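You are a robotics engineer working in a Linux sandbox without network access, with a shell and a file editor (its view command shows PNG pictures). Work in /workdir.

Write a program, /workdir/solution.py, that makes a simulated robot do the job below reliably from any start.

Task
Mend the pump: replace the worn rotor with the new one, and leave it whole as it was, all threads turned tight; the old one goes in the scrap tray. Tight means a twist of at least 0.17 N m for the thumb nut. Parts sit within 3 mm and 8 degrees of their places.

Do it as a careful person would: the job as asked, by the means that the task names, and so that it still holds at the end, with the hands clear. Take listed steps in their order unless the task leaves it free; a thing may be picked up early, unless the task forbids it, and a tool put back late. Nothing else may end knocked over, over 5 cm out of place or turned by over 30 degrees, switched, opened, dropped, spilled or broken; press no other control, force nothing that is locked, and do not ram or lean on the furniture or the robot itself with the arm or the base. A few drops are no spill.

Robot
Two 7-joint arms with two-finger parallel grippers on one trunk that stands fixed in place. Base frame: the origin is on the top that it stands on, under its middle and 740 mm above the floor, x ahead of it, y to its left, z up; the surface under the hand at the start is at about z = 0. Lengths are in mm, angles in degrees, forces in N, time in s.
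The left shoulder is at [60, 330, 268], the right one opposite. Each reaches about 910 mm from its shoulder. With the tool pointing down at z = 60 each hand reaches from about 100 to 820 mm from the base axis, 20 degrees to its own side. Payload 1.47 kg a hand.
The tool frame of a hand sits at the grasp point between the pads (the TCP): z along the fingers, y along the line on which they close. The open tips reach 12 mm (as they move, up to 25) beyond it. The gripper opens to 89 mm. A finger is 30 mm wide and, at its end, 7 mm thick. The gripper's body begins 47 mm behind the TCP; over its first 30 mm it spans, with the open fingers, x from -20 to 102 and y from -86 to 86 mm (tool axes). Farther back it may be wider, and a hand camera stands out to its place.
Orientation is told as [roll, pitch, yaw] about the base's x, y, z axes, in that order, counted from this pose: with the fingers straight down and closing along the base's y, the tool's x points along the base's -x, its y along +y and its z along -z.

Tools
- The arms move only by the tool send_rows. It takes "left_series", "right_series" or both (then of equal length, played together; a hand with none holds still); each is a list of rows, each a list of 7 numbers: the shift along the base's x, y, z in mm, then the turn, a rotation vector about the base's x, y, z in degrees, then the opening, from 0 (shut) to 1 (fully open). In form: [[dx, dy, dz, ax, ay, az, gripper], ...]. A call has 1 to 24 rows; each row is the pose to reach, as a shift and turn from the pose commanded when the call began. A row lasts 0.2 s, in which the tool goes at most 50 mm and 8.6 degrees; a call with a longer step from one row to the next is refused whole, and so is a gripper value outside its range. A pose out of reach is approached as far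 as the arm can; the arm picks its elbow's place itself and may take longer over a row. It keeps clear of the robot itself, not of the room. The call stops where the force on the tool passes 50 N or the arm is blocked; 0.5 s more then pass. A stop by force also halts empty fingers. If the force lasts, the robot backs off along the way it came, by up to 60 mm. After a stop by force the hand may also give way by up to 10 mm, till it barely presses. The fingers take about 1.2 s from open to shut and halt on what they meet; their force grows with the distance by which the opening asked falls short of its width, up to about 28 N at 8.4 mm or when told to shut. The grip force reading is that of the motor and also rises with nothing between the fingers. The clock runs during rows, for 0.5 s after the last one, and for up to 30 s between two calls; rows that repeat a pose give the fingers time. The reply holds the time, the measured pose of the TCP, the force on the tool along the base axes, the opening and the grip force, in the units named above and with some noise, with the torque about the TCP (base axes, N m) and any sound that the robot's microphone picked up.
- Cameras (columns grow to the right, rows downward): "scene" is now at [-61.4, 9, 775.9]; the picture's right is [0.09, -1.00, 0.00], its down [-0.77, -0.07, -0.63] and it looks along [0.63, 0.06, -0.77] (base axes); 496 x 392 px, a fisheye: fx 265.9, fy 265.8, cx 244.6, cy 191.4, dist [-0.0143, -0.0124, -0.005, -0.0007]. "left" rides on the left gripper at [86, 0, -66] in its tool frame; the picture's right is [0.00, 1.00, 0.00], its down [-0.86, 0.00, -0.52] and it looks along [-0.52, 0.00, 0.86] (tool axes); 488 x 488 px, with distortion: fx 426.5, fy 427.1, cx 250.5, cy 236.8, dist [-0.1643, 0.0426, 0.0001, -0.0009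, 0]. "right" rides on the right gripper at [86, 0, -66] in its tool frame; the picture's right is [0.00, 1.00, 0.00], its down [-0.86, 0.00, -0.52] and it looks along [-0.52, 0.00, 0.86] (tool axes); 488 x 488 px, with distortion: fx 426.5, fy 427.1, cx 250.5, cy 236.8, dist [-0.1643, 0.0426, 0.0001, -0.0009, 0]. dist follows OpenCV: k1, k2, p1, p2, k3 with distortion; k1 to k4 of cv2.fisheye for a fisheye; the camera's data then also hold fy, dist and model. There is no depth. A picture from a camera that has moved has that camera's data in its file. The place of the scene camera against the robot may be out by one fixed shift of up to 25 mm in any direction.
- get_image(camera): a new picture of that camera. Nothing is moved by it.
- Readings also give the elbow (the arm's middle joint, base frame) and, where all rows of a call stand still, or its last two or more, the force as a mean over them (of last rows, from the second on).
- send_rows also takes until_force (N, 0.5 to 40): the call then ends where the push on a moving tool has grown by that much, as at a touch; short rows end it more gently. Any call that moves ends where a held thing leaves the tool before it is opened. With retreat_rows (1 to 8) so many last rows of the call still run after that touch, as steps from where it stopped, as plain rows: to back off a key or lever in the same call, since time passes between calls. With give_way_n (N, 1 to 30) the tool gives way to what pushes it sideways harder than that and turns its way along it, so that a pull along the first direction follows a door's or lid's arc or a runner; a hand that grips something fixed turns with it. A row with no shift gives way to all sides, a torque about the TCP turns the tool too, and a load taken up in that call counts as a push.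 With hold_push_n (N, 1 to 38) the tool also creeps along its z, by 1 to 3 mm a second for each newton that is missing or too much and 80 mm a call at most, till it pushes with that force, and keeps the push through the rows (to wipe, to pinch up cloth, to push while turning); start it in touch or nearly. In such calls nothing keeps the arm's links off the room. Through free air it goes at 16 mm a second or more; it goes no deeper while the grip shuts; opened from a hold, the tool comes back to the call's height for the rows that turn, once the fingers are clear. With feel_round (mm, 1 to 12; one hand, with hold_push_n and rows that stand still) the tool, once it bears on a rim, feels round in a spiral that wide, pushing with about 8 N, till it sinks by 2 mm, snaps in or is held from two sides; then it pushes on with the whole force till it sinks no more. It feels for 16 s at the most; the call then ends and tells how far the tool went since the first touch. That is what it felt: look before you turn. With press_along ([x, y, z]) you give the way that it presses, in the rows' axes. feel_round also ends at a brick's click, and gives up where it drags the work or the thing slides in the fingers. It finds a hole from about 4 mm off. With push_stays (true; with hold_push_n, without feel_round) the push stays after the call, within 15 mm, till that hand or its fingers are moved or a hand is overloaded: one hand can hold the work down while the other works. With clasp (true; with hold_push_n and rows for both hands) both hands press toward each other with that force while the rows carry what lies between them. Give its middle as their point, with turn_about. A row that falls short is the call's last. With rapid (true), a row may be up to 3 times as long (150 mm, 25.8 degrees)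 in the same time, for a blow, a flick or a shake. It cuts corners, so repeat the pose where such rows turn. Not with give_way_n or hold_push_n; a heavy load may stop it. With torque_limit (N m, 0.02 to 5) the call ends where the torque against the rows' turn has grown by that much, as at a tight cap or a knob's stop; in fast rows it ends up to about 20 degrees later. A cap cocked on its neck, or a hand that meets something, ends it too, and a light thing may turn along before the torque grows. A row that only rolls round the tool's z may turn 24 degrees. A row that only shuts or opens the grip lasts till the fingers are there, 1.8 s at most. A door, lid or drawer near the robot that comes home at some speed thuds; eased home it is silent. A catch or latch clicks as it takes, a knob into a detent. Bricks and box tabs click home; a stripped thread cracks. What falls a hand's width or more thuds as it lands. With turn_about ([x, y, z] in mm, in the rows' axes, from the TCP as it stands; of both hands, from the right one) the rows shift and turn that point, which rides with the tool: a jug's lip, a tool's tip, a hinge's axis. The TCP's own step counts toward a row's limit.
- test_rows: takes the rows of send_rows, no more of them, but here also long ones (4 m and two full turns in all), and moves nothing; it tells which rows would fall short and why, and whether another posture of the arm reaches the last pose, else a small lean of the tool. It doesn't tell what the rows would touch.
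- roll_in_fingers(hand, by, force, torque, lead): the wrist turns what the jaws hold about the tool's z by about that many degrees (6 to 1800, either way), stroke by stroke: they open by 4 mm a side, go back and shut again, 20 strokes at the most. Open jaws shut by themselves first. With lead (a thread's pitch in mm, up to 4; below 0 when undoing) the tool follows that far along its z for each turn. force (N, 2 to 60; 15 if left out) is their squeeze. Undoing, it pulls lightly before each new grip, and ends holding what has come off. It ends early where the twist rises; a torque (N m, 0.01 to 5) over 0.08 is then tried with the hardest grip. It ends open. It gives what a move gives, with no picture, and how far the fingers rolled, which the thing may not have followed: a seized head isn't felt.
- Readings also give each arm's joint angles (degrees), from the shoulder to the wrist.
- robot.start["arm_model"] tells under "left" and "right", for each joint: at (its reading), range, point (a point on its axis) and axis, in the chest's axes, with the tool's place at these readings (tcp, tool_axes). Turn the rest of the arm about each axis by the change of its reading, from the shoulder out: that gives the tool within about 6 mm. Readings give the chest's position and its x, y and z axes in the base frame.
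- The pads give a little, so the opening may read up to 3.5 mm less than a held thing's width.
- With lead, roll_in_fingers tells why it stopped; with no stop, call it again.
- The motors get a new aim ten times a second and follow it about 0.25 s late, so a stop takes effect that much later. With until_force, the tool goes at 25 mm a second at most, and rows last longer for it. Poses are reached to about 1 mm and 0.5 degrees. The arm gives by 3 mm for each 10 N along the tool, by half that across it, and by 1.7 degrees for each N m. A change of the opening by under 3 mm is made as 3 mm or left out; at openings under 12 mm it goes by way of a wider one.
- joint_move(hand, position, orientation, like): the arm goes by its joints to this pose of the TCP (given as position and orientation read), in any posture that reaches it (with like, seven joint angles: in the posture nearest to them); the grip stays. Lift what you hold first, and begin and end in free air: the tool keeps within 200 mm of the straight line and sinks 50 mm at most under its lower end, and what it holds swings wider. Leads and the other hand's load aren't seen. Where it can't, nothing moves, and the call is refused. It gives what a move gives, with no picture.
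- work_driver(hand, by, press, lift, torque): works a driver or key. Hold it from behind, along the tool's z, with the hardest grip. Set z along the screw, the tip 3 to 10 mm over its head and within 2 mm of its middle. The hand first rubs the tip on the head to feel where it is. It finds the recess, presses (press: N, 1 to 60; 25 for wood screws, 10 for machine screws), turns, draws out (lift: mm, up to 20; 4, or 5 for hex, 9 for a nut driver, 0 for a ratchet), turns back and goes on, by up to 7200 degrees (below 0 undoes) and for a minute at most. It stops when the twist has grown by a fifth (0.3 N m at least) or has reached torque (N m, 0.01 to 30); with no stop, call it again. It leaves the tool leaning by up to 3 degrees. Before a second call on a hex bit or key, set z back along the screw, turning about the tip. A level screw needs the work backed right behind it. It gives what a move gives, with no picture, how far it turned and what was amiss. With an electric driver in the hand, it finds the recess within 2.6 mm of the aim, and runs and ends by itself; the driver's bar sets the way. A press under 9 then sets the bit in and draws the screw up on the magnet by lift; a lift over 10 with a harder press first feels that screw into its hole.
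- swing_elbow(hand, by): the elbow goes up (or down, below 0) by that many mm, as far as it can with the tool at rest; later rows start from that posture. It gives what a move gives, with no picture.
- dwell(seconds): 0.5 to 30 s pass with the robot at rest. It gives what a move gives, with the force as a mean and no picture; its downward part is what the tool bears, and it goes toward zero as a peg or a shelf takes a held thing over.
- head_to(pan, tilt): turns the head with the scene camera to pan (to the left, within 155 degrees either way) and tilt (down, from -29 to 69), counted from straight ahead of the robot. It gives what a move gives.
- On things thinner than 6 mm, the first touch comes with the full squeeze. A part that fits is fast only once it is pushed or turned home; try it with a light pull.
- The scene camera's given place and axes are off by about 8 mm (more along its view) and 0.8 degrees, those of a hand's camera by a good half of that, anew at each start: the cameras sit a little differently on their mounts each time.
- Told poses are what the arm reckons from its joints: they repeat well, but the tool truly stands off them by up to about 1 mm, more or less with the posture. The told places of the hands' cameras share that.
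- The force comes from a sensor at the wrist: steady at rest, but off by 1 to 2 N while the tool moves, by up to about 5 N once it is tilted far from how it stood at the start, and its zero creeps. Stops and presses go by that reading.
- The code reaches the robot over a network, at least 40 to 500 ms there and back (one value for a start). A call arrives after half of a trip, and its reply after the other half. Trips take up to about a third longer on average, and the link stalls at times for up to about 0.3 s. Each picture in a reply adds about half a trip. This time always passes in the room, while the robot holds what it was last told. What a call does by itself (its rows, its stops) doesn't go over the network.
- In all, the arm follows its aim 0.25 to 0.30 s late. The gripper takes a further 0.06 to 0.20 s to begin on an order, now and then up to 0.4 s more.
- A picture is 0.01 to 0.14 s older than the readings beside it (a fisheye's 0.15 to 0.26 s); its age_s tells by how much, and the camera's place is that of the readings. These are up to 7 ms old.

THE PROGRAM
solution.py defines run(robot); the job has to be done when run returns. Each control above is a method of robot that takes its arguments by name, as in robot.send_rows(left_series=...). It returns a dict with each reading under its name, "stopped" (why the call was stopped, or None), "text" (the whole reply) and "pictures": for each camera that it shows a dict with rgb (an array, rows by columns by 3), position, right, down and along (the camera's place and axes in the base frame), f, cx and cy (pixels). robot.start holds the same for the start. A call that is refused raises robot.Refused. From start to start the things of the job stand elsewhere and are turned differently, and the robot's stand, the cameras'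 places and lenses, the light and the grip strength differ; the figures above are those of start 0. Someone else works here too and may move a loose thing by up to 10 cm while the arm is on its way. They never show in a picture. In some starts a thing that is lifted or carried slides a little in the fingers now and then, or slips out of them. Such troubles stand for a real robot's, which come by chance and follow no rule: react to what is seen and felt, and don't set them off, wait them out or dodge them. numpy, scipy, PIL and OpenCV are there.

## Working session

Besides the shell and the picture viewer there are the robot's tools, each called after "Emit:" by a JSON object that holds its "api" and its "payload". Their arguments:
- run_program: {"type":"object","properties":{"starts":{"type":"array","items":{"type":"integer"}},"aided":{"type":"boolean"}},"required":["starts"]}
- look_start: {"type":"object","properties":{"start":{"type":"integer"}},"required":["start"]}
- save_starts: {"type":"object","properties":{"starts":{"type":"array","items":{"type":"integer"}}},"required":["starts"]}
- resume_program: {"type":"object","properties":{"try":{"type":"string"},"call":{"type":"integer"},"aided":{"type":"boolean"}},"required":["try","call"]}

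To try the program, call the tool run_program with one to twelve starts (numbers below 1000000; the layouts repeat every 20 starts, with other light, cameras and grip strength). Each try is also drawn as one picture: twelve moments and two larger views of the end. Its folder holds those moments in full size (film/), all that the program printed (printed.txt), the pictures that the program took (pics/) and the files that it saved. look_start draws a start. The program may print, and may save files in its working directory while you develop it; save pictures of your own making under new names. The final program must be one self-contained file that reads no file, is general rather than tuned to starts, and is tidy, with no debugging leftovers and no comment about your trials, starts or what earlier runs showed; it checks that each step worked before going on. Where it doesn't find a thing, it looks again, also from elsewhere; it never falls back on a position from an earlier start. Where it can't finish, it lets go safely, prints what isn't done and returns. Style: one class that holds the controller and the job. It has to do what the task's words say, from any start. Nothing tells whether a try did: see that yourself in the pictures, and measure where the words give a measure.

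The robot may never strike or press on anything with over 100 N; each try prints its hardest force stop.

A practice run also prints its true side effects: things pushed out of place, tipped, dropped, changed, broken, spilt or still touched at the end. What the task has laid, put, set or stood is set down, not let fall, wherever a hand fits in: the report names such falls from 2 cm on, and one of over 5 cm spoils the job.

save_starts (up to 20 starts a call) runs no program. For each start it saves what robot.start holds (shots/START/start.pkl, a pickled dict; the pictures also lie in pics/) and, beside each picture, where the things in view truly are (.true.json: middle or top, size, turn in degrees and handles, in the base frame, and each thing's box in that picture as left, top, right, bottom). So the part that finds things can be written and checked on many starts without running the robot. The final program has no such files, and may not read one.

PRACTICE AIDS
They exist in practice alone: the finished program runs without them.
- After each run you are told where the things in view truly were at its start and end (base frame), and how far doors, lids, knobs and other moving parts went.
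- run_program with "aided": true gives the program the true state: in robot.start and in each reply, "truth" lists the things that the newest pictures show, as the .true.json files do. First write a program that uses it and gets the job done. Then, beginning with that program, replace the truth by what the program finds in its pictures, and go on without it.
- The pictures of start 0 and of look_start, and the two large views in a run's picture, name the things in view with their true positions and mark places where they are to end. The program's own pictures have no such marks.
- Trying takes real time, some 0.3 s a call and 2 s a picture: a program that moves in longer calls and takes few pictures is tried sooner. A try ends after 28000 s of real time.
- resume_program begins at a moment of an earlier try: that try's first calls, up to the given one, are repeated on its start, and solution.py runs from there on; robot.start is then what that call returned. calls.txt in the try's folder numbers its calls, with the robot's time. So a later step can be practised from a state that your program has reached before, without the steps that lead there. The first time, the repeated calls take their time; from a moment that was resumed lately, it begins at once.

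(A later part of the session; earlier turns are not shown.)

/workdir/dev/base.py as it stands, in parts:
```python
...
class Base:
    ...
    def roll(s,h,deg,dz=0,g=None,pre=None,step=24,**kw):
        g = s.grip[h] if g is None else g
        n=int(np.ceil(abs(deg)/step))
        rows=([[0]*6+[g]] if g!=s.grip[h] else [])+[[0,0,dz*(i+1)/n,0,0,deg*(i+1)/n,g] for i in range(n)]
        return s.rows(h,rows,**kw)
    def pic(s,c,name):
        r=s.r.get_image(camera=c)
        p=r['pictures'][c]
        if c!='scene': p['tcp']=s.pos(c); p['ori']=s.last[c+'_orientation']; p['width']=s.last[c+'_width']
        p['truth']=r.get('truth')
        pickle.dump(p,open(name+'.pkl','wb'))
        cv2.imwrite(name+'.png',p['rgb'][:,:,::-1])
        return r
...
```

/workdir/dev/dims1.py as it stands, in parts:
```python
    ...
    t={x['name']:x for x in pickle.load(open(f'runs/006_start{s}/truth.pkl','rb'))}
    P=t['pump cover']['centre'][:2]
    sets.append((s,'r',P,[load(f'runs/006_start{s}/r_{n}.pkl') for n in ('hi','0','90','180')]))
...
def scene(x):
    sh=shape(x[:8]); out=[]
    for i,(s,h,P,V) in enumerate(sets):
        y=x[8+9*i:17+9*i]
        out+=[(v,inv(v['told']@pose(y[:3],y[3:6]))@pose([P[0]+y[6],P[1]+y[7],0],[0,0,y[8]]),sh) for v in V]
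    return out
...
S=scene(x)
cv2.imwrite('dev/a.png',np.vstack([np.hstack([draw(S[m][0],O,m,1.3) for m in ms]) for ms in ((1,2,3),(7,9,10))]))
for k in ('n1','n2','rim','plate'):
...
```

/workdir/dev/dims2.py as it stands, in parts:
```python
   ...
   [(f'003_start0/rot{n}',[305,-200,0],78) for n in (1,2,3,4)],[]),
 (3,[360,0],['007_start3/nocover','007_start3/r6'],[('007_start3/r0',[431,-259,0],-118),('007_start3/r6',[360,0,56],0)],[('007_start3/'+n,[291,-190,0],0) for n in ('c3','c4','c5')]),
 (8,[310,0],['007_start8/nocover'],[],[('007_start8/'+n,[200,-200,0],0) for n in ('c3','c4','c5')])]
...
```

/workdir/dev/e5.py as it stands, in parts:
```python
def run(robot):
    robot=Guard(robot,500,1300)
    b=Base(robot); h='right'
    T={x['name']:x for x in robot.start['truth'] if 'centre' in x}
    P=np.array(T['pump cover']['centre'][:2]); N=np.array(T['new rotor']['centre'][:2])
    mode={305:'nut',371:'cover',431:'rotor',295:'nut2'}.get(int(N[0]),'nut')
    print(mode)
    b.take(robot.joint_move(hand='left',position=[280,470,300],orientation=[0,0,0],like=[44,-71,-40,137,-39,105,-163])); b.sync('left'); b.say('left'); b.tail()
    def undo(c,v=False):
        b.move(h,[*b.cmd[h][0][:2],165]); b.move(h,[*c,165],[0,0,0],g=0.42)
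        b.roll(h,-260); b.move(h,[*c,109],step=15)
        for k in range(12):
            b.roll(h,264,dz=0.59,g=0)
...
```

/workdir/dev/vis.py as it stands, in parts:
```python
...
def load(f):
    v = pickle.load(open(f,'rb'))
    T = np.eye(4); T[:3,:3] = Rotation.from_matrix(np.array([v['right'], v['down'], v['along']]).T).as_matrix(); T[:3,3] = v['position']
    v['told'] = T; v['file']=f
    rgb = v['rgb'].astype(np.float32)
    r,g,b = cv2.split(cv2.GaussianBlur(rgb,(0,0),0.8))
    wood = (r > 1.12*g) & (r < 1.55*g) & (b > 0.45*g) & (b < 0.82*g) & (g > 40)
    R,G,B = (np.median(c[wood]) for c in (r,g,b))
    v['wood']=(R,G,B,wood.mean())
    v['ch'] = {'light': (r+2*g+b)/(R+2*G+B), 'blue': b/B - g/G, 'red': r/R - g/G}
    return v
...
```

```bash
mkdir -p /workdir/dev/parts; cd /workdir; cat > dev/core.py <<'E'
"""Mends the pump: nuts and cover off, worn rotor to the tray, new rotor in, all back on.

Lengths are in mm, angles in degrees, and a pose is a 4 x 4 matrix in the base frame.
A part's own frame lies at the middle of its foot. A hand's frame lies at the TCP; with the
fingers down its z points up, the jaws close along its y and the camera is on its -x side.
"""
import cv2
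import numpy as np
from numpy.linalg import inv, norm
from scipy.spatial.transform import Rotation

SIDE = {'right': -1, 'left': 1}
CRUISE = 150            # TCP height at which a held part clears the pump
CALL_BUDGET = 1500

STUD_Y = 52             # the studs stand this far to either side of the shaft
ROTOR_Z, COVER_Z, NUT_Z, THREAD_Z = 56, 74, 79, 84      # heights of the parts' feet on the pump
TRAY_FLOOR = 4
THREAD_PITCH = 0.8
STROKE = 264            # wrist turn of one stroke on a nut

# grip: TCP height over the foot; width: between the pads; period: turn that leaves it the same
NUT = dict(kind='nut', grip=28.5, width=24.6, radius=12.5, height=19, period=0)
COVER = dict(kind='cover', grip=33, width=28.2, radius=77, height=25, period=180)
ROTOR = dict(kind='rotor', grip=45, width=17.9, radius=23, height=36, period=90)
PARTS = {'right nut': NUT, 'left nut': NUT, 'cover': COVER, 'new rotor': ROTOR,
         'worn rotor': dict(ROTOR, kind='worn'),
         'tray': dict(kind='tray', radius=80, height=28, period=180)}

# Plan of the half open gripper in the hand's frame: x from, x to, half width, underside.
GRIPPER = ((-15, 15, 36, -26), (-16, 16, 54, 8), (-102, 20, 62, 47), (-102, 50, 55, 75))


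class PumpRepair:
    """The controller and the job."""

    def __init__(self, robot):
        self.robot = robot
        self.state = robot.start
        self.calls = 0
        self.aim = {}           # per hand: x, y, z, yaw (not wrapped), pitch
        self.sent = {}          # per hand: the pose that the arm was last told
        self.grip = {hand: 1.0 for hand in SIDE}
        self.mount = {camera: np.eye(4) for camera in ('left', 'right', 'scene')}
        self.pump = {}          # the pump's pose as each camera sees it
        self.where = {}         # last known pose of each part
        self.fitted = {'right nut', 'left nut', 'cover', 'worn rotor'}
        self.tall = np.zeros((0, 2))
        self.hand = None        # the hand at work; the other one is parked
        self.held = None        # name of the part in it
        self.hold = None        # that part's pose in the hand's frame
        for hand in SIDE:
            self.resync(hand, 0)

    # ---------------------------------------------------------------- geometry

    @staticmethod
    def pose(x=0, y=0, z=0, yaw=0, pitch=0, roll=0):
        pose = np.eye(4)
        pose[:3, :3] = Rotation.from_euler('xyz', [roll, pitch, yaw], degrees=True).as_matrix()
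        pose[:3, 3] = x, y, z
        return pose

    @staticmethod
    def apply(pose, points):
        return points @ pose[:3, :3].T + pose[:3, 3]

    @staticmethod
    def yaw_of(pose):
        return np.degrees(np.arctan2(-pose[0, 1], pose[1, 1]))

    @staticmethod
    def wrap(angle, near=0, period=360):
        return near + (angle - near + period / 2) % period - period / 2

    @staticmethod
    def solid(*rings, x=0, y=0, corners=40):
        """Corners of a round, convex body given by (radius, height) rings."""
        angle = np.linspace(0, 2 * np.pi, corners, endpoint=False)
        return np.vstack([np.c_[x + r * np.cos(angle), y + r * np.sin(angle), np.full(corners, z)]
                          for r, z in rings])

    @staticmethod
    def box(half_x, half_y, low, high):
        return np.array([[x, y, z] for x in (-half_x, half_x) for y in (-half_y, half_y)
                         for z in (low, high)], float)

    def shape(self, kind):
        """A thing as convex bodies: name -> (corners, colour channel, sign, bodies hiding it).

        The sign tells whether the channel is higher inside the outline than outside it.
        A body without a channel only hides others.
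        """
        solid, box = self.solid, self.box
        nut = solid((12.26, 4.15), (12.26, 15.4), (9.18, 19))
        if kind == 'nut':
            return {'nut': (nut, 'light', -1, ())}
        if kind == 'tray':
            return {'tray': (box(48, 63, 0, 28), 'red', 1, ())}
        if kind == 'cover':
            return {'plate': (box(38.6, 65.9, 0, 5), 'blue', 1, ('neck',)),
                    'neck': (solid((14, 5), (14, 25)), None, 0, ()),
                    'knob': (solid((13.9, 20.8), (11.6, 25)), 'blue', 1, ())}
        if kind in ('rotor', 'worn'):
            channel, sign = ('blue', -1) if kind == 'rotor' else ('light', -1)
            shape = {'stem': (solid((8.93, 16.3), (8.93, 33.3), (7.6, 36)), channel, sign,
                              ('disc', 'foot')),
                     'disc': (solid((21.8, 14.3), (21.8, 16.3)), channel, sign, ('stem', 'foot')),
                     'foot': (solid((21.8, 0), (21.8, 2)), channel, sign, ('stem', 'disc'))}
            for x, y in ((17.5, 0), (0, 17.5), (-17.5, 0), (0, -17.5)):
                shape[x, y] = (solid((1.85, 16.3), x=x, y=y, corners=12), 'blue', 1, ('stem',))
            return shape
        nuts = {name: (nut + self.seat_of(name)[:3, 3], 'light', -1, ())
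                for name in ('right nut', 'left nut') if name in self.fitted}
        return {'plate': (box(59.3, 99.65, 0, 3), 'blue', 1, ('body', 'head', *nuts)),
                'rim': (solid((31.7, COVER_Z)), 'light', -1, ('knob', *nuts)),
                'body': (box(48, 74, 2, 56), None, 0, ()),
                'head': (box(40, 67, 54, NUT_Z), None, 0, ()),
                'knob': (solid((14, NUT_Z), (14, 99)), None, 0, ()), **nuts}

    def seat_of(self, name):
        """Where a part belongs, in the pump's frame."""
        if PARTS[name] is NUT:
            return self.pose(0, SIDE[name.split()[0]] * STUD_Y, NUT_Z)
        return self.pose(z=COVER_Z if name == 'cover' else ROTOR_Z)

    # ------------------------------------------------------------------ vision

    def take(self, camera):
        """A new picture, with colours relative to the bench's wood and the fingers masked."""
        view = dict(self.call('get_image', camera=camera)['pictures'][camera])
        axes = np.array([view['right'], view['down'], view['along']]).T
        view['told'] = self.pose(*view['position'])
        view['told'][:3, :3] = Rotation.from_matrix(axes).as_matrix()
        view['eye'] = inv(view['told'] @ self.mount[camera])
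        rgb = cv2.GaussianBlur(view['rgb'].astype(np.float32), (0, 0), 0.8) + 1
        r, g, b = cv2.split(rgb)
        wood = (r > 1.12 * g) & (r < 1.55 * g) & (b > 0.45 * g) & (b < 0.82 * g) & (g > 40)
        tone = np.median(rgb[wood], axis=0) if wood.sum() > 500 else (150, 112, 72)
        view['colour'] = rgb / np.float32(tone)
        r, g, b = cv2.split(view['colour'])
        view.update(light=(r + 2 * g + b) / 4, blue=b - g, red=r - g, free=np.ones_like(g))
        if camera in SIDE:
            view['hand'] = self.measured(camera)
            for finger in self.fingers(self.state[camera + '_width']):
                pixels = self.project(view, self.apply(view['eye'] @ view['hand'], finger))
                cv2.fillConvexPoly(view['free'], cv2.convexHull(np.int32(pixels)), 0)
        return view

    def fingers(self, width):
        """Boxes round the two fingers, in the hand's frame."""
        tip = -np.interp(width, [13, 31, 44, 67, 89], [25.2, 24.7, 23.5, 19.3, 12])
        return [self.box(15.5, thick / 2 + 0.6, tip + low, tip + 65)
                + [0, side * (width + thick) / 2, 0]
                for side in (-1, 1) for thick, low in ((7, -0.6), (14, 15), (36, 36))]

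    @staticmethod
    def project(view, points):
        """Pixels of points that are given in the camera's frame."""
        xy = points[..., :2] / np.maximum(points[..., 2:], 1)
        r2, k = (xy ** 2).sum(-1, keepdims=True), view['dist']
        if view['model'] == 'fisheye':
            r = np.sqrt(r2) + 1e-9
            a = np.arctan(r)
            xy = xy * a * (1 + k[0] * a ** 2 + k[1] * a ** 4 + k[2] * a ** 6 + k[3] * a ** 8) / r
        else:
            skew = np.array([k[3], k[2]])
            xy = (xy * (1 + k[0] * r2 + k[1] * r2 ** 2 + k[4] * r2 ** 3 + 2 * (xy @ skew)[..., None])
                  + r2 * skew)
        return np.clip(xy * [view['f'], view['fy']] + [view['cx'], view['cy']], -5000, 5000)

    @staticmethod
    def sample(image, pixels):
        """The image's values at a 2-D array of pixels; zero outside of it."""
        return cv2.remap(image, np.float32(pixels), None, cv2.INTER_LINEAR)

    def overhead(self, view, z, low, high, cell):
        """The picture laid on a level plane: the cells' places and a mask for each colour."""
        places = np.moveaxis(np.mgrid[low[0]:high[0]:cell, low[1]:high[1]:cell], 0, -1)
        pixels = self.project(view, self.apply(view['eye'], np.insert(places, 2, z, axis=2)))
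        seen = self.sample(view['free'], pixels) > 0.99
        r, g, b = cv2.split(self.sample(view['colour'], pixels) + 1e-6)
        warm, cool, light = r / g, b / g, (r + 2 * g + b) / 4
        masks = {'wood': (abs(warm - 1) < 0.14) & (abs(cool - 1) < 0.2),
                 'white': (cool > 1.2) & (light > 1.15),
                 'pump': cool > 3 * warm,
                 'tray': warm > 1.6,
                 'rotor': (cool < 0.62) & (warm < 1.3) & (light > 0.3),
                 'worn': (light < 0.75) & (warm > 1.05) & (warm < 1.6),
                 'cover': (cool > 1.13) & (cool < 2) & (light > 0.6),
                 'nut': (light < 0.55) & (warm < 1.05) & (cool > 1) & (cool < 2.6)}
        masks['other'] = ~masks['wood']
        return places, {name: np.float32(mask & seen) for name, mask in masks.items()}

    def patches(self, view, kind, low, high, count=3):
        """Places where a patch of the thing's colour and size stands out, the best first."""
        z, inner, outer = {'pump': (45, 80, 135), 'tray': (14, 55, 90), 'cover': (5, 45, 85),
                           'rotor': (14, 20, 34), 'worn': (14, 20, 34), 'nut': (12, 11, 22)}[kind]
        cell = max(2, inner / 12)
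        places, masks = self.overhead(view, z, low, high, cell)
        reach = int(1.25 * outer / cell)
        distance = cell * norm(np.mgrid[-reach:reach + 1, -reach:reach + 1], axis=0)
        disc, ring = distance < inner, (distance > outer) & (distance < 1.25 * outer)

        def mean(mask, kernel):
            return cv2.filter2D(mask, -1, kernel / kernel.sum(), borderType=cv2.BORDER_CONSTANT)

        score = mean(masks[kind], disc) * (1 - 0.8 * mean(masks['other'], ring))
        found = []
        while len(found) < count and score.max() > 0.1:
            place = places[np.unravel_index(score.argmax(), score.shape)]
            near = norm(places - place, axis=2) < 1.8 * inner
            found.append(places[near & (score > 0.9 * score.max())].mean(0))
            score[near] = 0
        return found

    def outline(self, view, pose, shape):
        """The visible outline of a shape whose pose is given in the camera's frame.

        Per body: its points, their pixels and outward normals, its channel and its sign.
        """
        hulls = {}
        for name, (corners, *_) in shape.items():
            points = self.apply(pose, corners)
            flat = view['f'] * points[:, :2] / np.maximum(points[:, 2:], 1)
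            order = cv2.convexHull(np.float32(flat), returnPoints=False).ravel()
            sides = np.roll(flat[order], -1, axis=0) - flat[order]
            hulls[name] = corners[order], flat[order], sides, norm(sides, axis=1) + 1e-9
        outline = []
        for name, (_, channel, sign, hiders) in shape.items():
            if channel is None:
                continue
            corners, flat, sides, lengths = hulls[name]
            ends = np.cumsum(lengths)
            along = np.linspace(0, ends[-1], int(np.clip(ends[-1] / 4, 10, 160)), endpoint=False)
            side = np.searchsorted(ends, along)
            share = (1 - (ends[side] - along) / lengths[side])[:, None]
            edge = (np.roll(corners, -1, axis=0) - corners)[side]
            points = corners[side] + share * edge
            pixels = self.project(view, self.apply(pose, points))
            tangent = self.project(view, self.apply(pose, points + 0.01 * edge)) - pixels
            normals = tangent[:, ::-1] * [1, -1] / (norm(tangent, axis=1, keepdims=True) + 1e-12)
            across = pixels[:, None] + np.array([[-3], [3]]) * normals[:, None]
            shown = self.sample(view['free'], across).min(1) > 0.99
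            own = flat[side] + share * sides[side]
            for hider in hiders:
                _, starts, walls, spans = hulls[hider]
                outward = walls[:, ::-1] * [1, -1] / spans[:, None]
                shown &= ((own[:, None] - starts) * outward).sum(2).max(1) > 3
            if shown.any():
                outline.append((points[shown], pixels[shown], normals[shown], channel, sign))
        return outline

    def search(self, view, shape, poses, radius, step):
        """Of these poses, each shifted all over a level square, the one that fits best."""
        shifts = np.mgrid[-radius:radius + 0.1:step, -radius:radius + 0.1:step, 0:1].reshape(3, -1).T
        moved = shifts @ view['eye'][:3, :3].T
        best, best_score = poses[0], -np.inf
        for pose in poses:
            seen_as = view['eye'] @ pose
            gap = max(2.0, 0.7 * step * view['f'] / max(seen_as[2, 3], 50))
            score = np.zeros(len(shifts))
            for points, _, normals, channel, sign in self.outline(view, seen_as, shape):
                pixels = self.project(view, self.apply(seen_as, points) + moved[:, None])
                inside, outside = (self.sample(view[channel], pixels + way * gap * normals)
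                                   for way in (-1, 1))
                score += np.clip(sign * (inside - outside), -0.2, 0.2).sum(1)
            if score.max() > best_score:
                best, best_score = self.pose(*shifts[score.argmax()]) @ pose, score.max()
        return best

    def edges(self, view, pixels, normals, channel, sign, reach):
        """The picture's edges next to an outline, and a weight for each."""
        steps = np.arange(-reach - 1.5, reach + 1.6, 0.5)
        across = pixels[:, None] + steps[:, None] * normals[:, None]
        tangent = (normals[:, ::-1] * [-1, 1])[:, None]
        profile = sum(self.sample(view[channel], across + way * tangent) for way in (-1, 0, 1)) / 3
        slope = np.maximum(sign * (profile[:, :-4] - profile[:, 4:]), 0)
        before, here, after = slope[:, :-2], slope[:, 1:-1], slope[:, 2:]
        peaks = here * ((here >= before) & (here >= after))
        steps = steps[3:-3]
        best = np.arange(len(pixels)), (peaks * np.exp(-0.5 * (steps / reach) ** 2)).argmax(1)
        bend = np.minimum(before[best] - 2 * here[best] + after[best], -1e-6)
        offset = steps[best[1]] + np.clip(0.25 * (before[best] - after[best]) / bend, -0.5, 0.5)
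        return pixels + offset[:, None] * normals, np.clip((peaks[best] - 0.03) / 0.1, 0, 1)

    def fit(self, views, shape, poses, spread, start=None, reaches=(8, 5, 3, 3, 2)):
        """Fits a shape to the edges in some views.

        poses(values) gives its pose in each camera's frame; spread tells how far each value
        may stray from zero. Returns the values and the share of the outline that is borne out.
        """
        prior = 1 / np.square(spread)
        values = np.zeros(len(spread)) if start is None else np.array(start, float)
        for reach in reaches:
            pieces = [(index, points, normals,
                       *self.edges(views[index], pixels, normals, channel, sign, reach))
                      for index, pose in enumerate(poses(values))
                      for points, pixels, normals, channel, sign
                      in self.outline(views[index], pose, shape)]
            if not pieces:
                return values, 0

            def misses(trial):
                placed = poses(trial)
                return np.concatenate([
                    ((self.project(views[i], self.apply(placed[i], points)) - edges) * normals).sum(1)
                    for i, points, normals, edges, _ in pieces])

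            strength = np.concatenate([piece[-1] for piece in pieces])
            miss = misses(values)
            slopes = np.array([(misses(values + nudge) - miss) / 0.01
                               for nudge in 0.01 * np.eye(len(values))])
            change = np.zeros(len(values))
            for _ in range(8):
                weights = strength / (1 + ((miss + change @ slopes) / max(0.5, reach / 4)) ** 2) ** 2
                change = -np.linalg.solve((slopes * weights) @ slopes.T + np.diag(prior),
                                          slopes @ (weights * miss) + prior * values)
            values = values + change
        return values, np.mean((abs(miss + change @ slopes) < 1.2) & (strength > 0.3))

    def match(self, view, kind, guess, radius=9, step=1.5, period=0):
        """The pose of an upright thing near a guess, and how well the picture bears it out."""
        shape = self.shape(kind)
        turns = np.arange(-period / 2, period / 2, 4) if period else [0]
        pose = self.search(view, shape, [guess @ self.pose(yaw=turn) for turn in turns], radius, step)
        values, quality = self.fit(
            [view], shape, lambda v: [view['eye'] @ pose @ self.pose(v[0], v[1], 0, v[2])],
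            (10, 10, 10 if period else 0.01))
        return pose @ self.pose(values[0], values[1], 0, values[2]), quality
E
cat > dev/off.py <<'E'
import sys, pickle, numpy as np, cv2, json, glob
sys.path.insert(0,'/workdir/dev')
np.set_printoptions(suppress=True,linewidth=200,precision=2)
import importlib
core=importlib.import_module('core')
class Off(core.PumpRepair):
    def __init__(s):
        s.mount={c:np.eye(4) for c in ('left','right','scene')}
        s.fitted={'right nut','left nut','cover','worn rotor'}; s.pump={}; s.where={}; s.held=None
    def call(s,k,camera=None): return {'pictures':{camera:s.pic}}
    def measured(s,h): return s.pose(*s.pic['tcp'],*s.pic['ori'][::-1])
    def load(s,p,cam):
        if isinstance(p,str): p=pickle.load(open(p,'rb'))
        if 'png' in p: p=dict(p,rgb=cv2.imdecode(p['png'],1)[:,:,::-1])
        s.pic=p; s.state={cam+'_width':p.get('width',89)}
        return s.take(cam)
    def draw(s,v,items=(),sc=1.0):
        im=v['rgb'][:,:,::-1].copy()
        im=cv2.resize(im,None,fx=sc,fy=sc,interpolation=cv2.INTER_CUBIC)
        f=cv2.resize(v['free'],None,fx=sc,fy=sc)
        cs,_=cv2.findContours(np.uint8(f<0.5),cv2.RETR_EXTERNAL,cv2.CHAIN_APPROX_NONE); cv2.drawContours(im,cs,-1,(255,0,255),1)
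        for shape,pose in items:
            if isinstance(shape,str): shape=s.shape(shape)
            for _,px,*_ in s.outline(v,v['eye']@pose,shape):
                for p in px: cv2.circle(im,tuple(int(round(c)) for c in (p+.5)*sc-.5),1,(0,255,0),-1)
        return im
def grid(ims,cols):
    H=max(i.shape[0] for i in ims); W=max(i.shape[1] for i in ims)
    ims=[cv2.copyMakeBorder(i,0,H-i.shape[0],0,W-i.shape[1],0) for i in ims]
    while len(ims)%cols: ims.append(ims[0]*0)
    return np.vstack([np.hstack(ims[i:i+cols]) for i in range(0,len(ims),cols)])
E
cat > dev/t1.py <<'E'
from off import *
import time
o=Off(); ims=[]
S=[(f'006_{s}',f'runs/006_start{s}/scene.pkl',s) for s in (5,11,15,18)]+[(f'shot{s}',pickle.load(open(f'shots/{s}/start.pkl','rb'))['pictures']['scene'],s) for s in range(20)]
for n,p,s in S:
    t=json.load(open(glob.glob(f'shots/{s}/pics/*scene*.true.json')[0]))['things']; T={x['name']:np.array(x['centre'][:2]) for x in t if 'centre' in x}
    v=o.load(p,'scene'); out=[n]
    for k,tn in (('pump','pump cover'),('tray','scrap tray'),('rotor','new rotor')):
        c=o.patches(v,k,(70,-540),(660,540))
        out.append(k+' '+' '.join(str(np.round(x-T[tn]).astype(int)) for x in c))
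    print(' | '.join(out))
    if len(ims)<8:
        pl,m=o.overhead(v,0,(0,-600),(800,600),3)
        im=np.zeros(pl.shape[:2]+(3,),np.uint8)
        for k,c in (('wood',(40,70,100)),('cover',(200,180,120)),('white',(255,255,255)),('pump',(255,0,0)),('tray',(0,0,255)),('worn',(0,90,200)),('rotor',(0,255,255)),('nut',(0,255,0))): im[m[k]>0]=c
        ims.append(im[::-1,::-1])
cv2.imwrite('dev/a.png',grid(ims,4))
E
python3 dev/t1.py
```

```text
006_5 | pump [-61   7] | tray [-2 16] [ 37 107] [-57 101] | rotor [-8  5]
006_11 | pump [-50  28] | tray [ 9 33] [ 27 126] [-42 -54] | rotor [ 5 31]
006_15 | pump [-19  10] | tray [39 12] [ 78 100] | rotor [25 12]
006_18 | pump  | tray [ 30 -23] | rotor [12  1] [-22   5]
shot0 | pump  | tray [12 -7] [ 2 82] [87 53] | rotor [ 14 -16]
shot1 | pump  | tray [-20  25] [-24 115] | rotor [-21  25]
shot2 | pump [-47  17] | tray [-1 24] [  1 115] [-76  87] | rotor [-1 15] [-35  17]
shot3 | pump [-61  -9] | tray [ -9 -10] [-20  84] [44 74] | rotor [-13  -9]
shot4 | pump [-33   0] | tray [18  3] [20 92] [-57  64] | rotor [14 -1] [-18  15]
shot5 | pump [-56   4] | tray [ 3 15] [ -2 108] [-58 -66] | rotor [-3  3]
shot6 | pump  | tray [ 0 16] [ 16 108] [-76  78] | rotor [-1 17]
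shot7 | pump [-20  21] | tray [30 35] [ 49 127] [-34 -43] | rotor [24 21] [-11  22]
shot8 | pump [-39  21] | tray [13 27] [ 33 117] [-39 111] | rotor [ 7 21] [-29  18]
shot9 | pump  | tray [ -5 -14] [-15  77] [71 46] | rotor [ -7 -14]
shot10 | pump [-31   1] | tray [21  7] [17 97] [-44 -70] | rotor [12 -5] [-14  19]
shot11 | pump  | tray [18 28] [ 21 121] [-40 -54] | rotor [16 25]
shot12 | pump [-51   9] | tray [-5 19] [ 14 112] [-60 -66] | rotor [-10   6]
shot13 | pump [-30  17] | tray [21 24] [ 70 110] [-32 -60] | rotor [19 11] [-12  29]
shot14 | pump [-47  20] | tray [12 22] [  0 113] | rotor [10 20]
shot15 | pump [-18  19] | tray [52  4] | rotor [28 22] [-7 18]
shot16 | pump [-23  33] | tray [28 36] [ 38 126] [-28 -48] | rotor [21 34]
shot17 | pump [-36 -20] | tray [ 11 -14] [27 80] [ -42 -101] | rotor [  5 -27] [-25  -9]
shot18 | pump [-45  -5] | tray [ 34 -22] | rotor [17 -3] [-18   2]
shot19 | pump [-35   0] | tray [18  4] [23 93] [-57  64] | rotor [16  2]
```

View /workdir/dev/a.png

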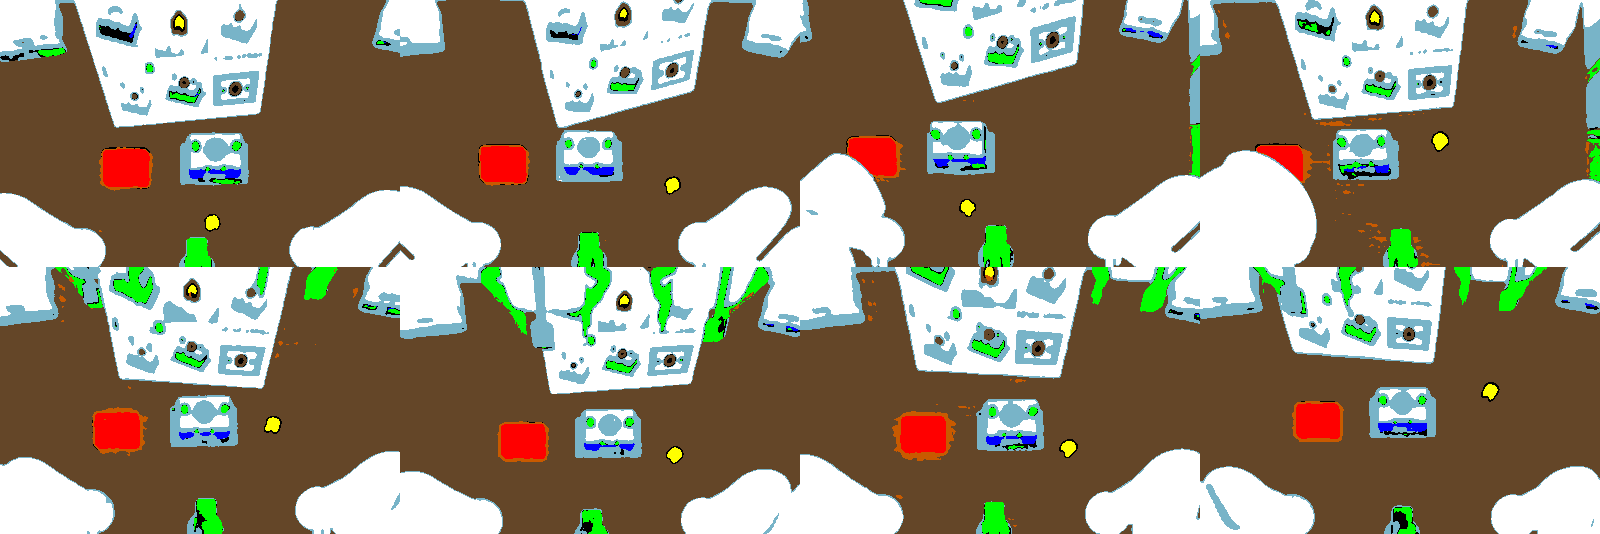

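```bash
cd /workdir; python3 - <<'E'
s=open('dev/core.py').read()
s=s.replace("""                 'pump': cool > 3 * warm,
""","")
s=s.replace("""        masks['other'] = ~masks['wood']
""","""        masks['other'] = ~masks['wood']
        blue = cv2.blur(np.float32((cool > 2.4 * warm) & seen), (int(220 / cell),) * 2)
        masks['pump'] = masks['other'] & (blue > 0.015)
""")
s=s.replace("'pump': (45, 80, 135)","'pump': (35, 80, 125)")
s=s.replace("""            near = norm(places - place, axis=2) < 1.8 * inner
            found.append(places[near & (score > 0.9 * score.max())].mean(0))
            score[near] = 0
""","""            distance = norm(places - place, axis=2)
            found.append(places[(distance < inner) & (score > 0.9 * score.max())].mean(0))
            score[distance < 2.3 * inner] = 0
""")
open('dev/core.py','w').write(s)
E
cat > dev/t1.py <<'E'
from off import *
import time
o=Off(); ims=[]
S=[(f'006_{s}',f'runs/006_start{s}/scene.pkl',s) for s in (5,11,15,18)]+[(f'shot{s}',pickle.load(open(f'shots/{s}/start.pkl','rb'))['pictures']['scene'],s) for s in range(20)]
for n,p,s in S:
    t=json.load(open(glob.glob(f'shots/{s}/pics/*scene*.true.json')[0]))['things']; T={x['name']:np.array(x['centre'][:2]) for x in t if 'centre' in x}
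    v=o.load(p,'scene'); out=[n]
    for k,tn in (('pump','pump cover'),('tray','scrap tray'),('rotor','new rotor')):
        c=o.patches(v,k,(70,-540),(660,540))
        out.append(k+' '+' '.join(str(np.round(x-T[tn]).astype(int)) for x in c))
        if k=='pump':
            t0=time.time()
            for x in c:
                P,q=o.match(v,'pump',o.pose(*x),21,3,180); out.append('%s y%.0f q%.2f'%(np.round(P[:2,3]-T[tn]),o.yaw_of(P),q))
                if x is c[0] and len(ims)<8: ims.append(o.draw(v,[('pump',P)],2)[300:600,300:700])
            out.append('%.1fs'%(time.time()-t0))
    print(' | '.join(out))
cv2.imwrite('dev/a.png',grid(ims,4))
E
python3 dev/t1.py
```

```text
006_5 | pump [-14   4] [295 264] [215  82] | [-1.  6.] y-0 q0.70 | [313. 264.] y17 q0.42 | [205.  61.] y20 q0.30 | 0.4s | tray [-2 16] | rotor [-8  5]
006_11 | pump [-7 30] [292  79] [ 234 -104] | [ 5. 30.] y0 q0.91 | [315.  77.] y13 q0.40 | [ 220. -123.] y71 q0.31 | 0.4s | tray [ 9 33] | rotor [ 5 31]
006_15 | pump [23 10] [ 280 -109] | [31. 14.] y0 q0.73 | [306. -93.] y75 q0.27 | 0.2s | tray [39 12] | rotor [25 12]
006_18 | pump [-7 -4] [233 -55] [ 321 -513] | [10.  0.] y-1 q0.92 | [224. -75.] y16 q0.38 | [ 311. -506.] y77 q0.24 | 0.4s | tray [ 30 -23] | rotor [12  1]
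shot0 | pump [ -3 -11] [230  33] [ 315 -501] | [ 13. -11.] y2 q0.87 | [231.  51.] y-52 q0.36 | [ 323. -525.] y73 q0.27 | 0.4s | tray [12 -7] | rotor [ 14 -16]
shot1 | pump [-36  24] [200 -19] [ 307 -461] | [-20.  23.] y1 q0.82 | [186. -44.] y4 q0.36 | [ 316. -484.] y69 q0.27 | 0.4s | tray [-20  25] | rotor [-21  25]
shot2 | pump [-9 22] [240  85] [ 317 -440] | [ 0. 19.] y1 q0.88 | [255. 111.] y-55 q0.31 | [ 299. -435.] y-0 q0.25 | 0.3s | tray [-1 24] | rotor [-1 15]
shot3 | pump [-22 -10] [221 112] | [-12. -10.] y1 q0.88 | [198. 100.] y-42 q0.31 | 0.2s | tray [ -9 -10] | rotor [-13  -9]
shot4 | pump [12  2] [ 257 -105] [271  62] | [15. -0.] y-1 q0.92 | [274. -95.] y14 q0.32 | [273.  61.] y-65 q0.30 | 0.3s | tray [18  3] | rotor [14 -1]
shot5 | pump [-10   3] [222  90] [113 230] | [4. 4.] y1 q0.69 | [218. 110.] y-41 q0.27 | [135. 227.] y-52 q0.26 | 0.4s | tray [ 3 15] | rotor [-3  3]
shot6 | pump [-7 13] [263 125] [ 316 -423] | [-1. 14.] y1 q0.88 | [265. 104.] y12 q0.38 | [ 303. -431.] y-12 q0.43 | 0.4s | tray [ 0 16] | rotor [-1 17]
shot7 | pump [22 25] [256 133] [264 293] | [27. 24.] y-0 q0.81 | [243. 117.] y17 q0.27 | [275. 275.] y-42 q0.28 | 0.4s | tray [30 35] | rotor [24 21]
shot8 | pump [ 2 24] [252 -51] [ 314 -488] | [ 6. 21.] y0 q0.94 | [269. -36.] y-66 q0.36 | [ 305. -488.] y72 q0.25 | 0.4s | tray [13 27] | rotor [ 7 21]
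shot9 | pump [-14 -12] [284 -60] | [ -6. -14.] y0 q0.90 | [310. -35.] y-20 q0.43 | 0.3s | tray [ -5 -14] | rotor [ -7 -14]
shot10 | pump [12 -3] | [16.  1.] y0 q0.92 | 0.1s | tray [21  7] | rotor [12 -5]
shot11 | pump [ 6 23] [245 -85] [302 108] | [15. 24.] y1 q0.91 | [ 226. -103.] y1 q0.26 | [317.  79.] y18 q0.38 | 0.4s | tray [18 28] | rotor [16 25]
shot12 | pump [-8 10] [284 113] [ 312 -493] | [-6.  9.] y-1 q0.84 | [306. 131.] y-0 q0.38 | [ 304. -505.] y73 q0.27 | 0.4s | tray [-5 19] | rotor [-10   6]
shot13 | pump [12 19] [ 262 -117] | [18. 14.] y1 q0.74 | [ 241. -106.] y-22 q0.21 | 0.2s | tray [21 24] | rotor [19 11]
shot14 | pump [-6 18] [227 -10] | [ 9. 21.] y0 q0.89 | [251. -12.] y38 q0.36 | 0.2s | tray [12 22] | rotor [10 20]
shot15 | pump [27 20] [279 -90] [ 322 -524] | [34. 24.] y-2 q0.89 | [256. -89.] y-9 q0.32 | [ 317. -509.] y-27 q0.25 | 0.4s | tray [52  4] | rotor [28 22]
shot16 | pump [19 33] [254  31] [267 199] | [24. 32.] y0 q0.88 | [242.  24.] y10 q0.38 | [267. 204.] y14 q0.25 | 0.3s | tray [28 36] | rotor [21 34]
shot17 | pump [  4 -19] [ 259 -134] [320  22] | [  8. -21.] y1 q0.77 | [ 262. -135.] y54 q0.30 | [323.  48.] y-63 q0.33 | 0.4s | tray [ 11 -14] | rotor [  5 -27]
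shot18 | pump [-1 -6] [237 -53] [ 322 -517] | [13. -2.] y1 q0.93 | [242. -60.] y37 q0.34 | [ 322. -513.] y78 q0.20 | 0.5s | tray [ 34 -22] | rotor [17 -3]
shot19 | pump [5 2] [235  86] | [15.  1.] y-0 q0.86 | [249.  94.] y68 q0.21 | 0.3s | tray [18  4] | rotor [16  2]
```

View /workdir/dev/a.png

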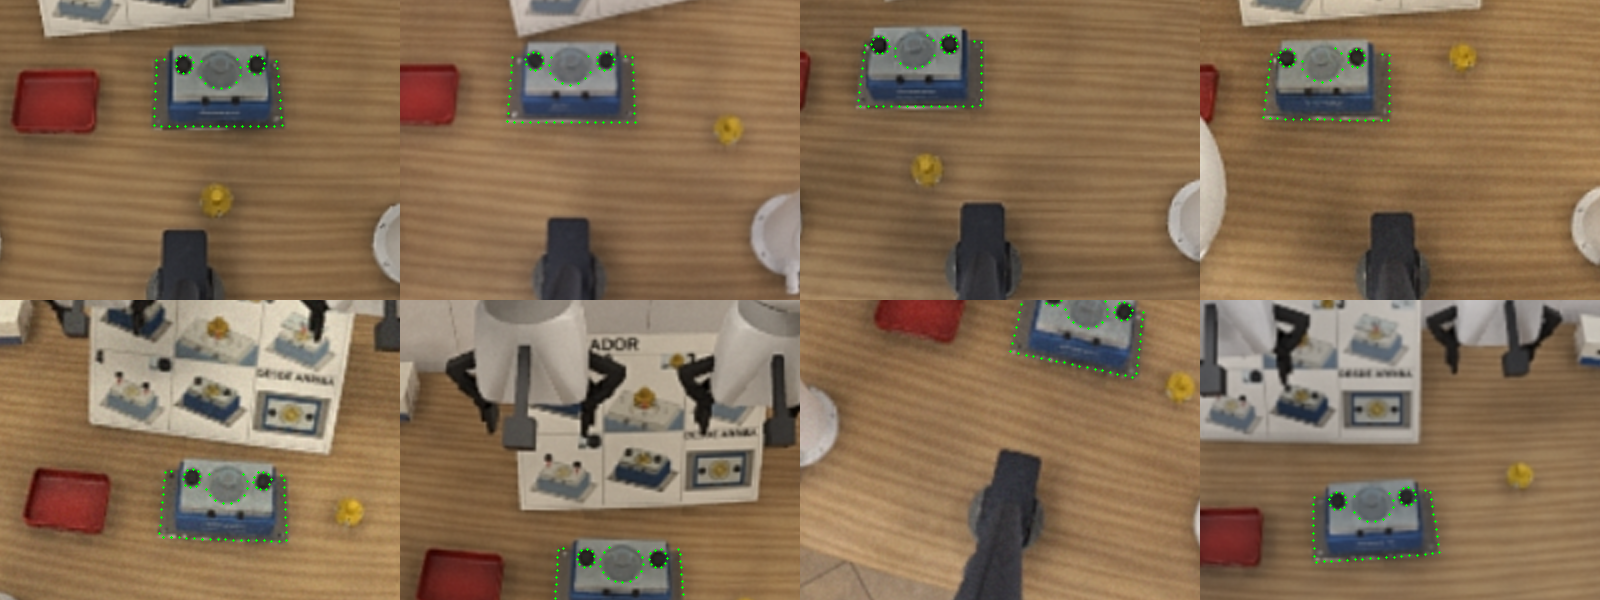

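```bash
cd /workdir; cat > dev/t2.py <<'E'
from off import *
import time
o=Off(); ims=[]
L=[('007_start3/nuts_table','nut',0),('007_start0/nut_t1','nut',0),('007_start0/nut_t2','nut',0),('007_start3/c3','cover',0),('007_start3/c4','cover',0),('007_start3/c5','cover',0),('007_start8/c4','cover',0),('007_start8/c5','cover',0),
('007_start3/r0','rotor',0),('006_start11/r_new','rotor',0),('007_start3/r1','rotor',0),('007_start3/w4','tray',0),('007_start3/w4','worn',4),('007_start8/w4','worn',0),('007_start8/w3','worn',0),('007_start3/r6','rotor',56)]
for f,k,z in L:
    v=o.load('runs/'+f+'.pkl','right'); c=v['hand'][:2,3]; t0=time.time()
    C=o.patches(v,k,c-160,c+160); out=[f,k]; it=[]
    per={'nut':0,'cover':180,'tray':180}.get(k,90)
    for x in C:
        P,q=o.match(v,k,o.pose(*x,z),*((24,3) if per==180 else (9,1.5)),per); out.append('%s->%s y%.1f q%.2f'%(np.round(x),np.round(P[:2,3],1),o.yaw_of(P),q)); it.append((k,P))
    print(' | '.join(out),'%.2fs'%(time.time()-t0)); ims.append(o.draw(v,it,0.85))
cv2.imwrite('dev/a.png',grid(ims,4))
E
python3 dev/t2.py
```

```text
007_start3/nuts_table | nut | [231. -57.]->[231.5 -56.8] y-0.0 q1.00 | [231.  22.]->[231.6  22.6] y-0.0 q0.95 | [302. -46.]->[309.4 -59.8] y0.0 q0.12 0.03s
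007_start0/nut_t1 | nut | [175. -62.]->[175.8 -62.1] y-0.0 q0.69 | [251. -40.]->[259.9 -44.3] y0.0 q0.17 | [249.  37.]->[254.7  43.5] y0.0 q0.23 0.02s
007_start0/nut_t2 | nut | [175. -63.]->[175.  -62.5] y0.0 q1.00 | [ 283. -209.]->[ 284.8 -204.8] y-0.0 q0.58 | [251. -59.]->[259.4 -64.8] y0.0 q0.23 0.02s
007_start3/c3 | cover | [ 290. -192.]->[ 292.2 -186.7] y0.4 q0.73 | [295. -95.]->[ 291.7 -119.5] y0.5 q0.19 0.48s
007_start3/c4 | cover | [ 291. -190.]->[ 291.3 -186.7] y0.2 q0.72 | [296. -96.]->[ 291.5 -119.6] y0.4 q0.26 0.49s
007_start3/c5 | cover | [ 293. -194.]->[ 293.7 -189.1] y0.2 q0.94 | [ 336. -102.]->[312.1 -94.5] y-21.9 q0.07 0.49s
007_start8/c4 | cover | [ 196. -201.]->[ 198.3 -201.8] y-0.5 q0.45 0.30s
007_start8/c5 | cover | [ 198. -199.]->[ 197.9 -199.2] y-0.5 q0.51 | [  93. -315.]->[  68.6 -310.4] y50.7 q0.31 | [ 243. -114.]->[ 249.5 -103.9] y42.4 q0.03 0.74s
007_start3/r0 | rotor | [ 432. -256.]->[ 432.1 -256.7] y-28.0 q0.94 0.12s
006_start11/r_new | rotor | [ 236. -247.]->[ 235.2 -247.4] y22.2 q0.36 0.13s
007_start3/r1 | rotor | [ 426. -253.]->[ 432.  -257.2] y-27.0 q0.82 0.14s
007_start3/w4 | tray | [345. 253.]->[341.9 251.3] y0.4 q0.64 0.23s
007_start3/w4 | worn | [323. 253.]->[319.1 242.8] y45.2 q0.10 | [368. 254.]->[376.7 253.9] y1.1 q0.18 0.20s
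007_start8/w4 | worn | [286. 157.]->[286.5 160. ] y-0.9 q0.73 0.11s
007_start8/w3 | worn | [286. 157.]->[286.6 159.7] y-1.4 q0.47 | [318. 194.]->[313.3 200.7] y-25.6 q0.07 0.23s
007_start3/r6 | rotor | [390.   4.]->[388.3   6.1] y42.7 q0.08 0.11s
```

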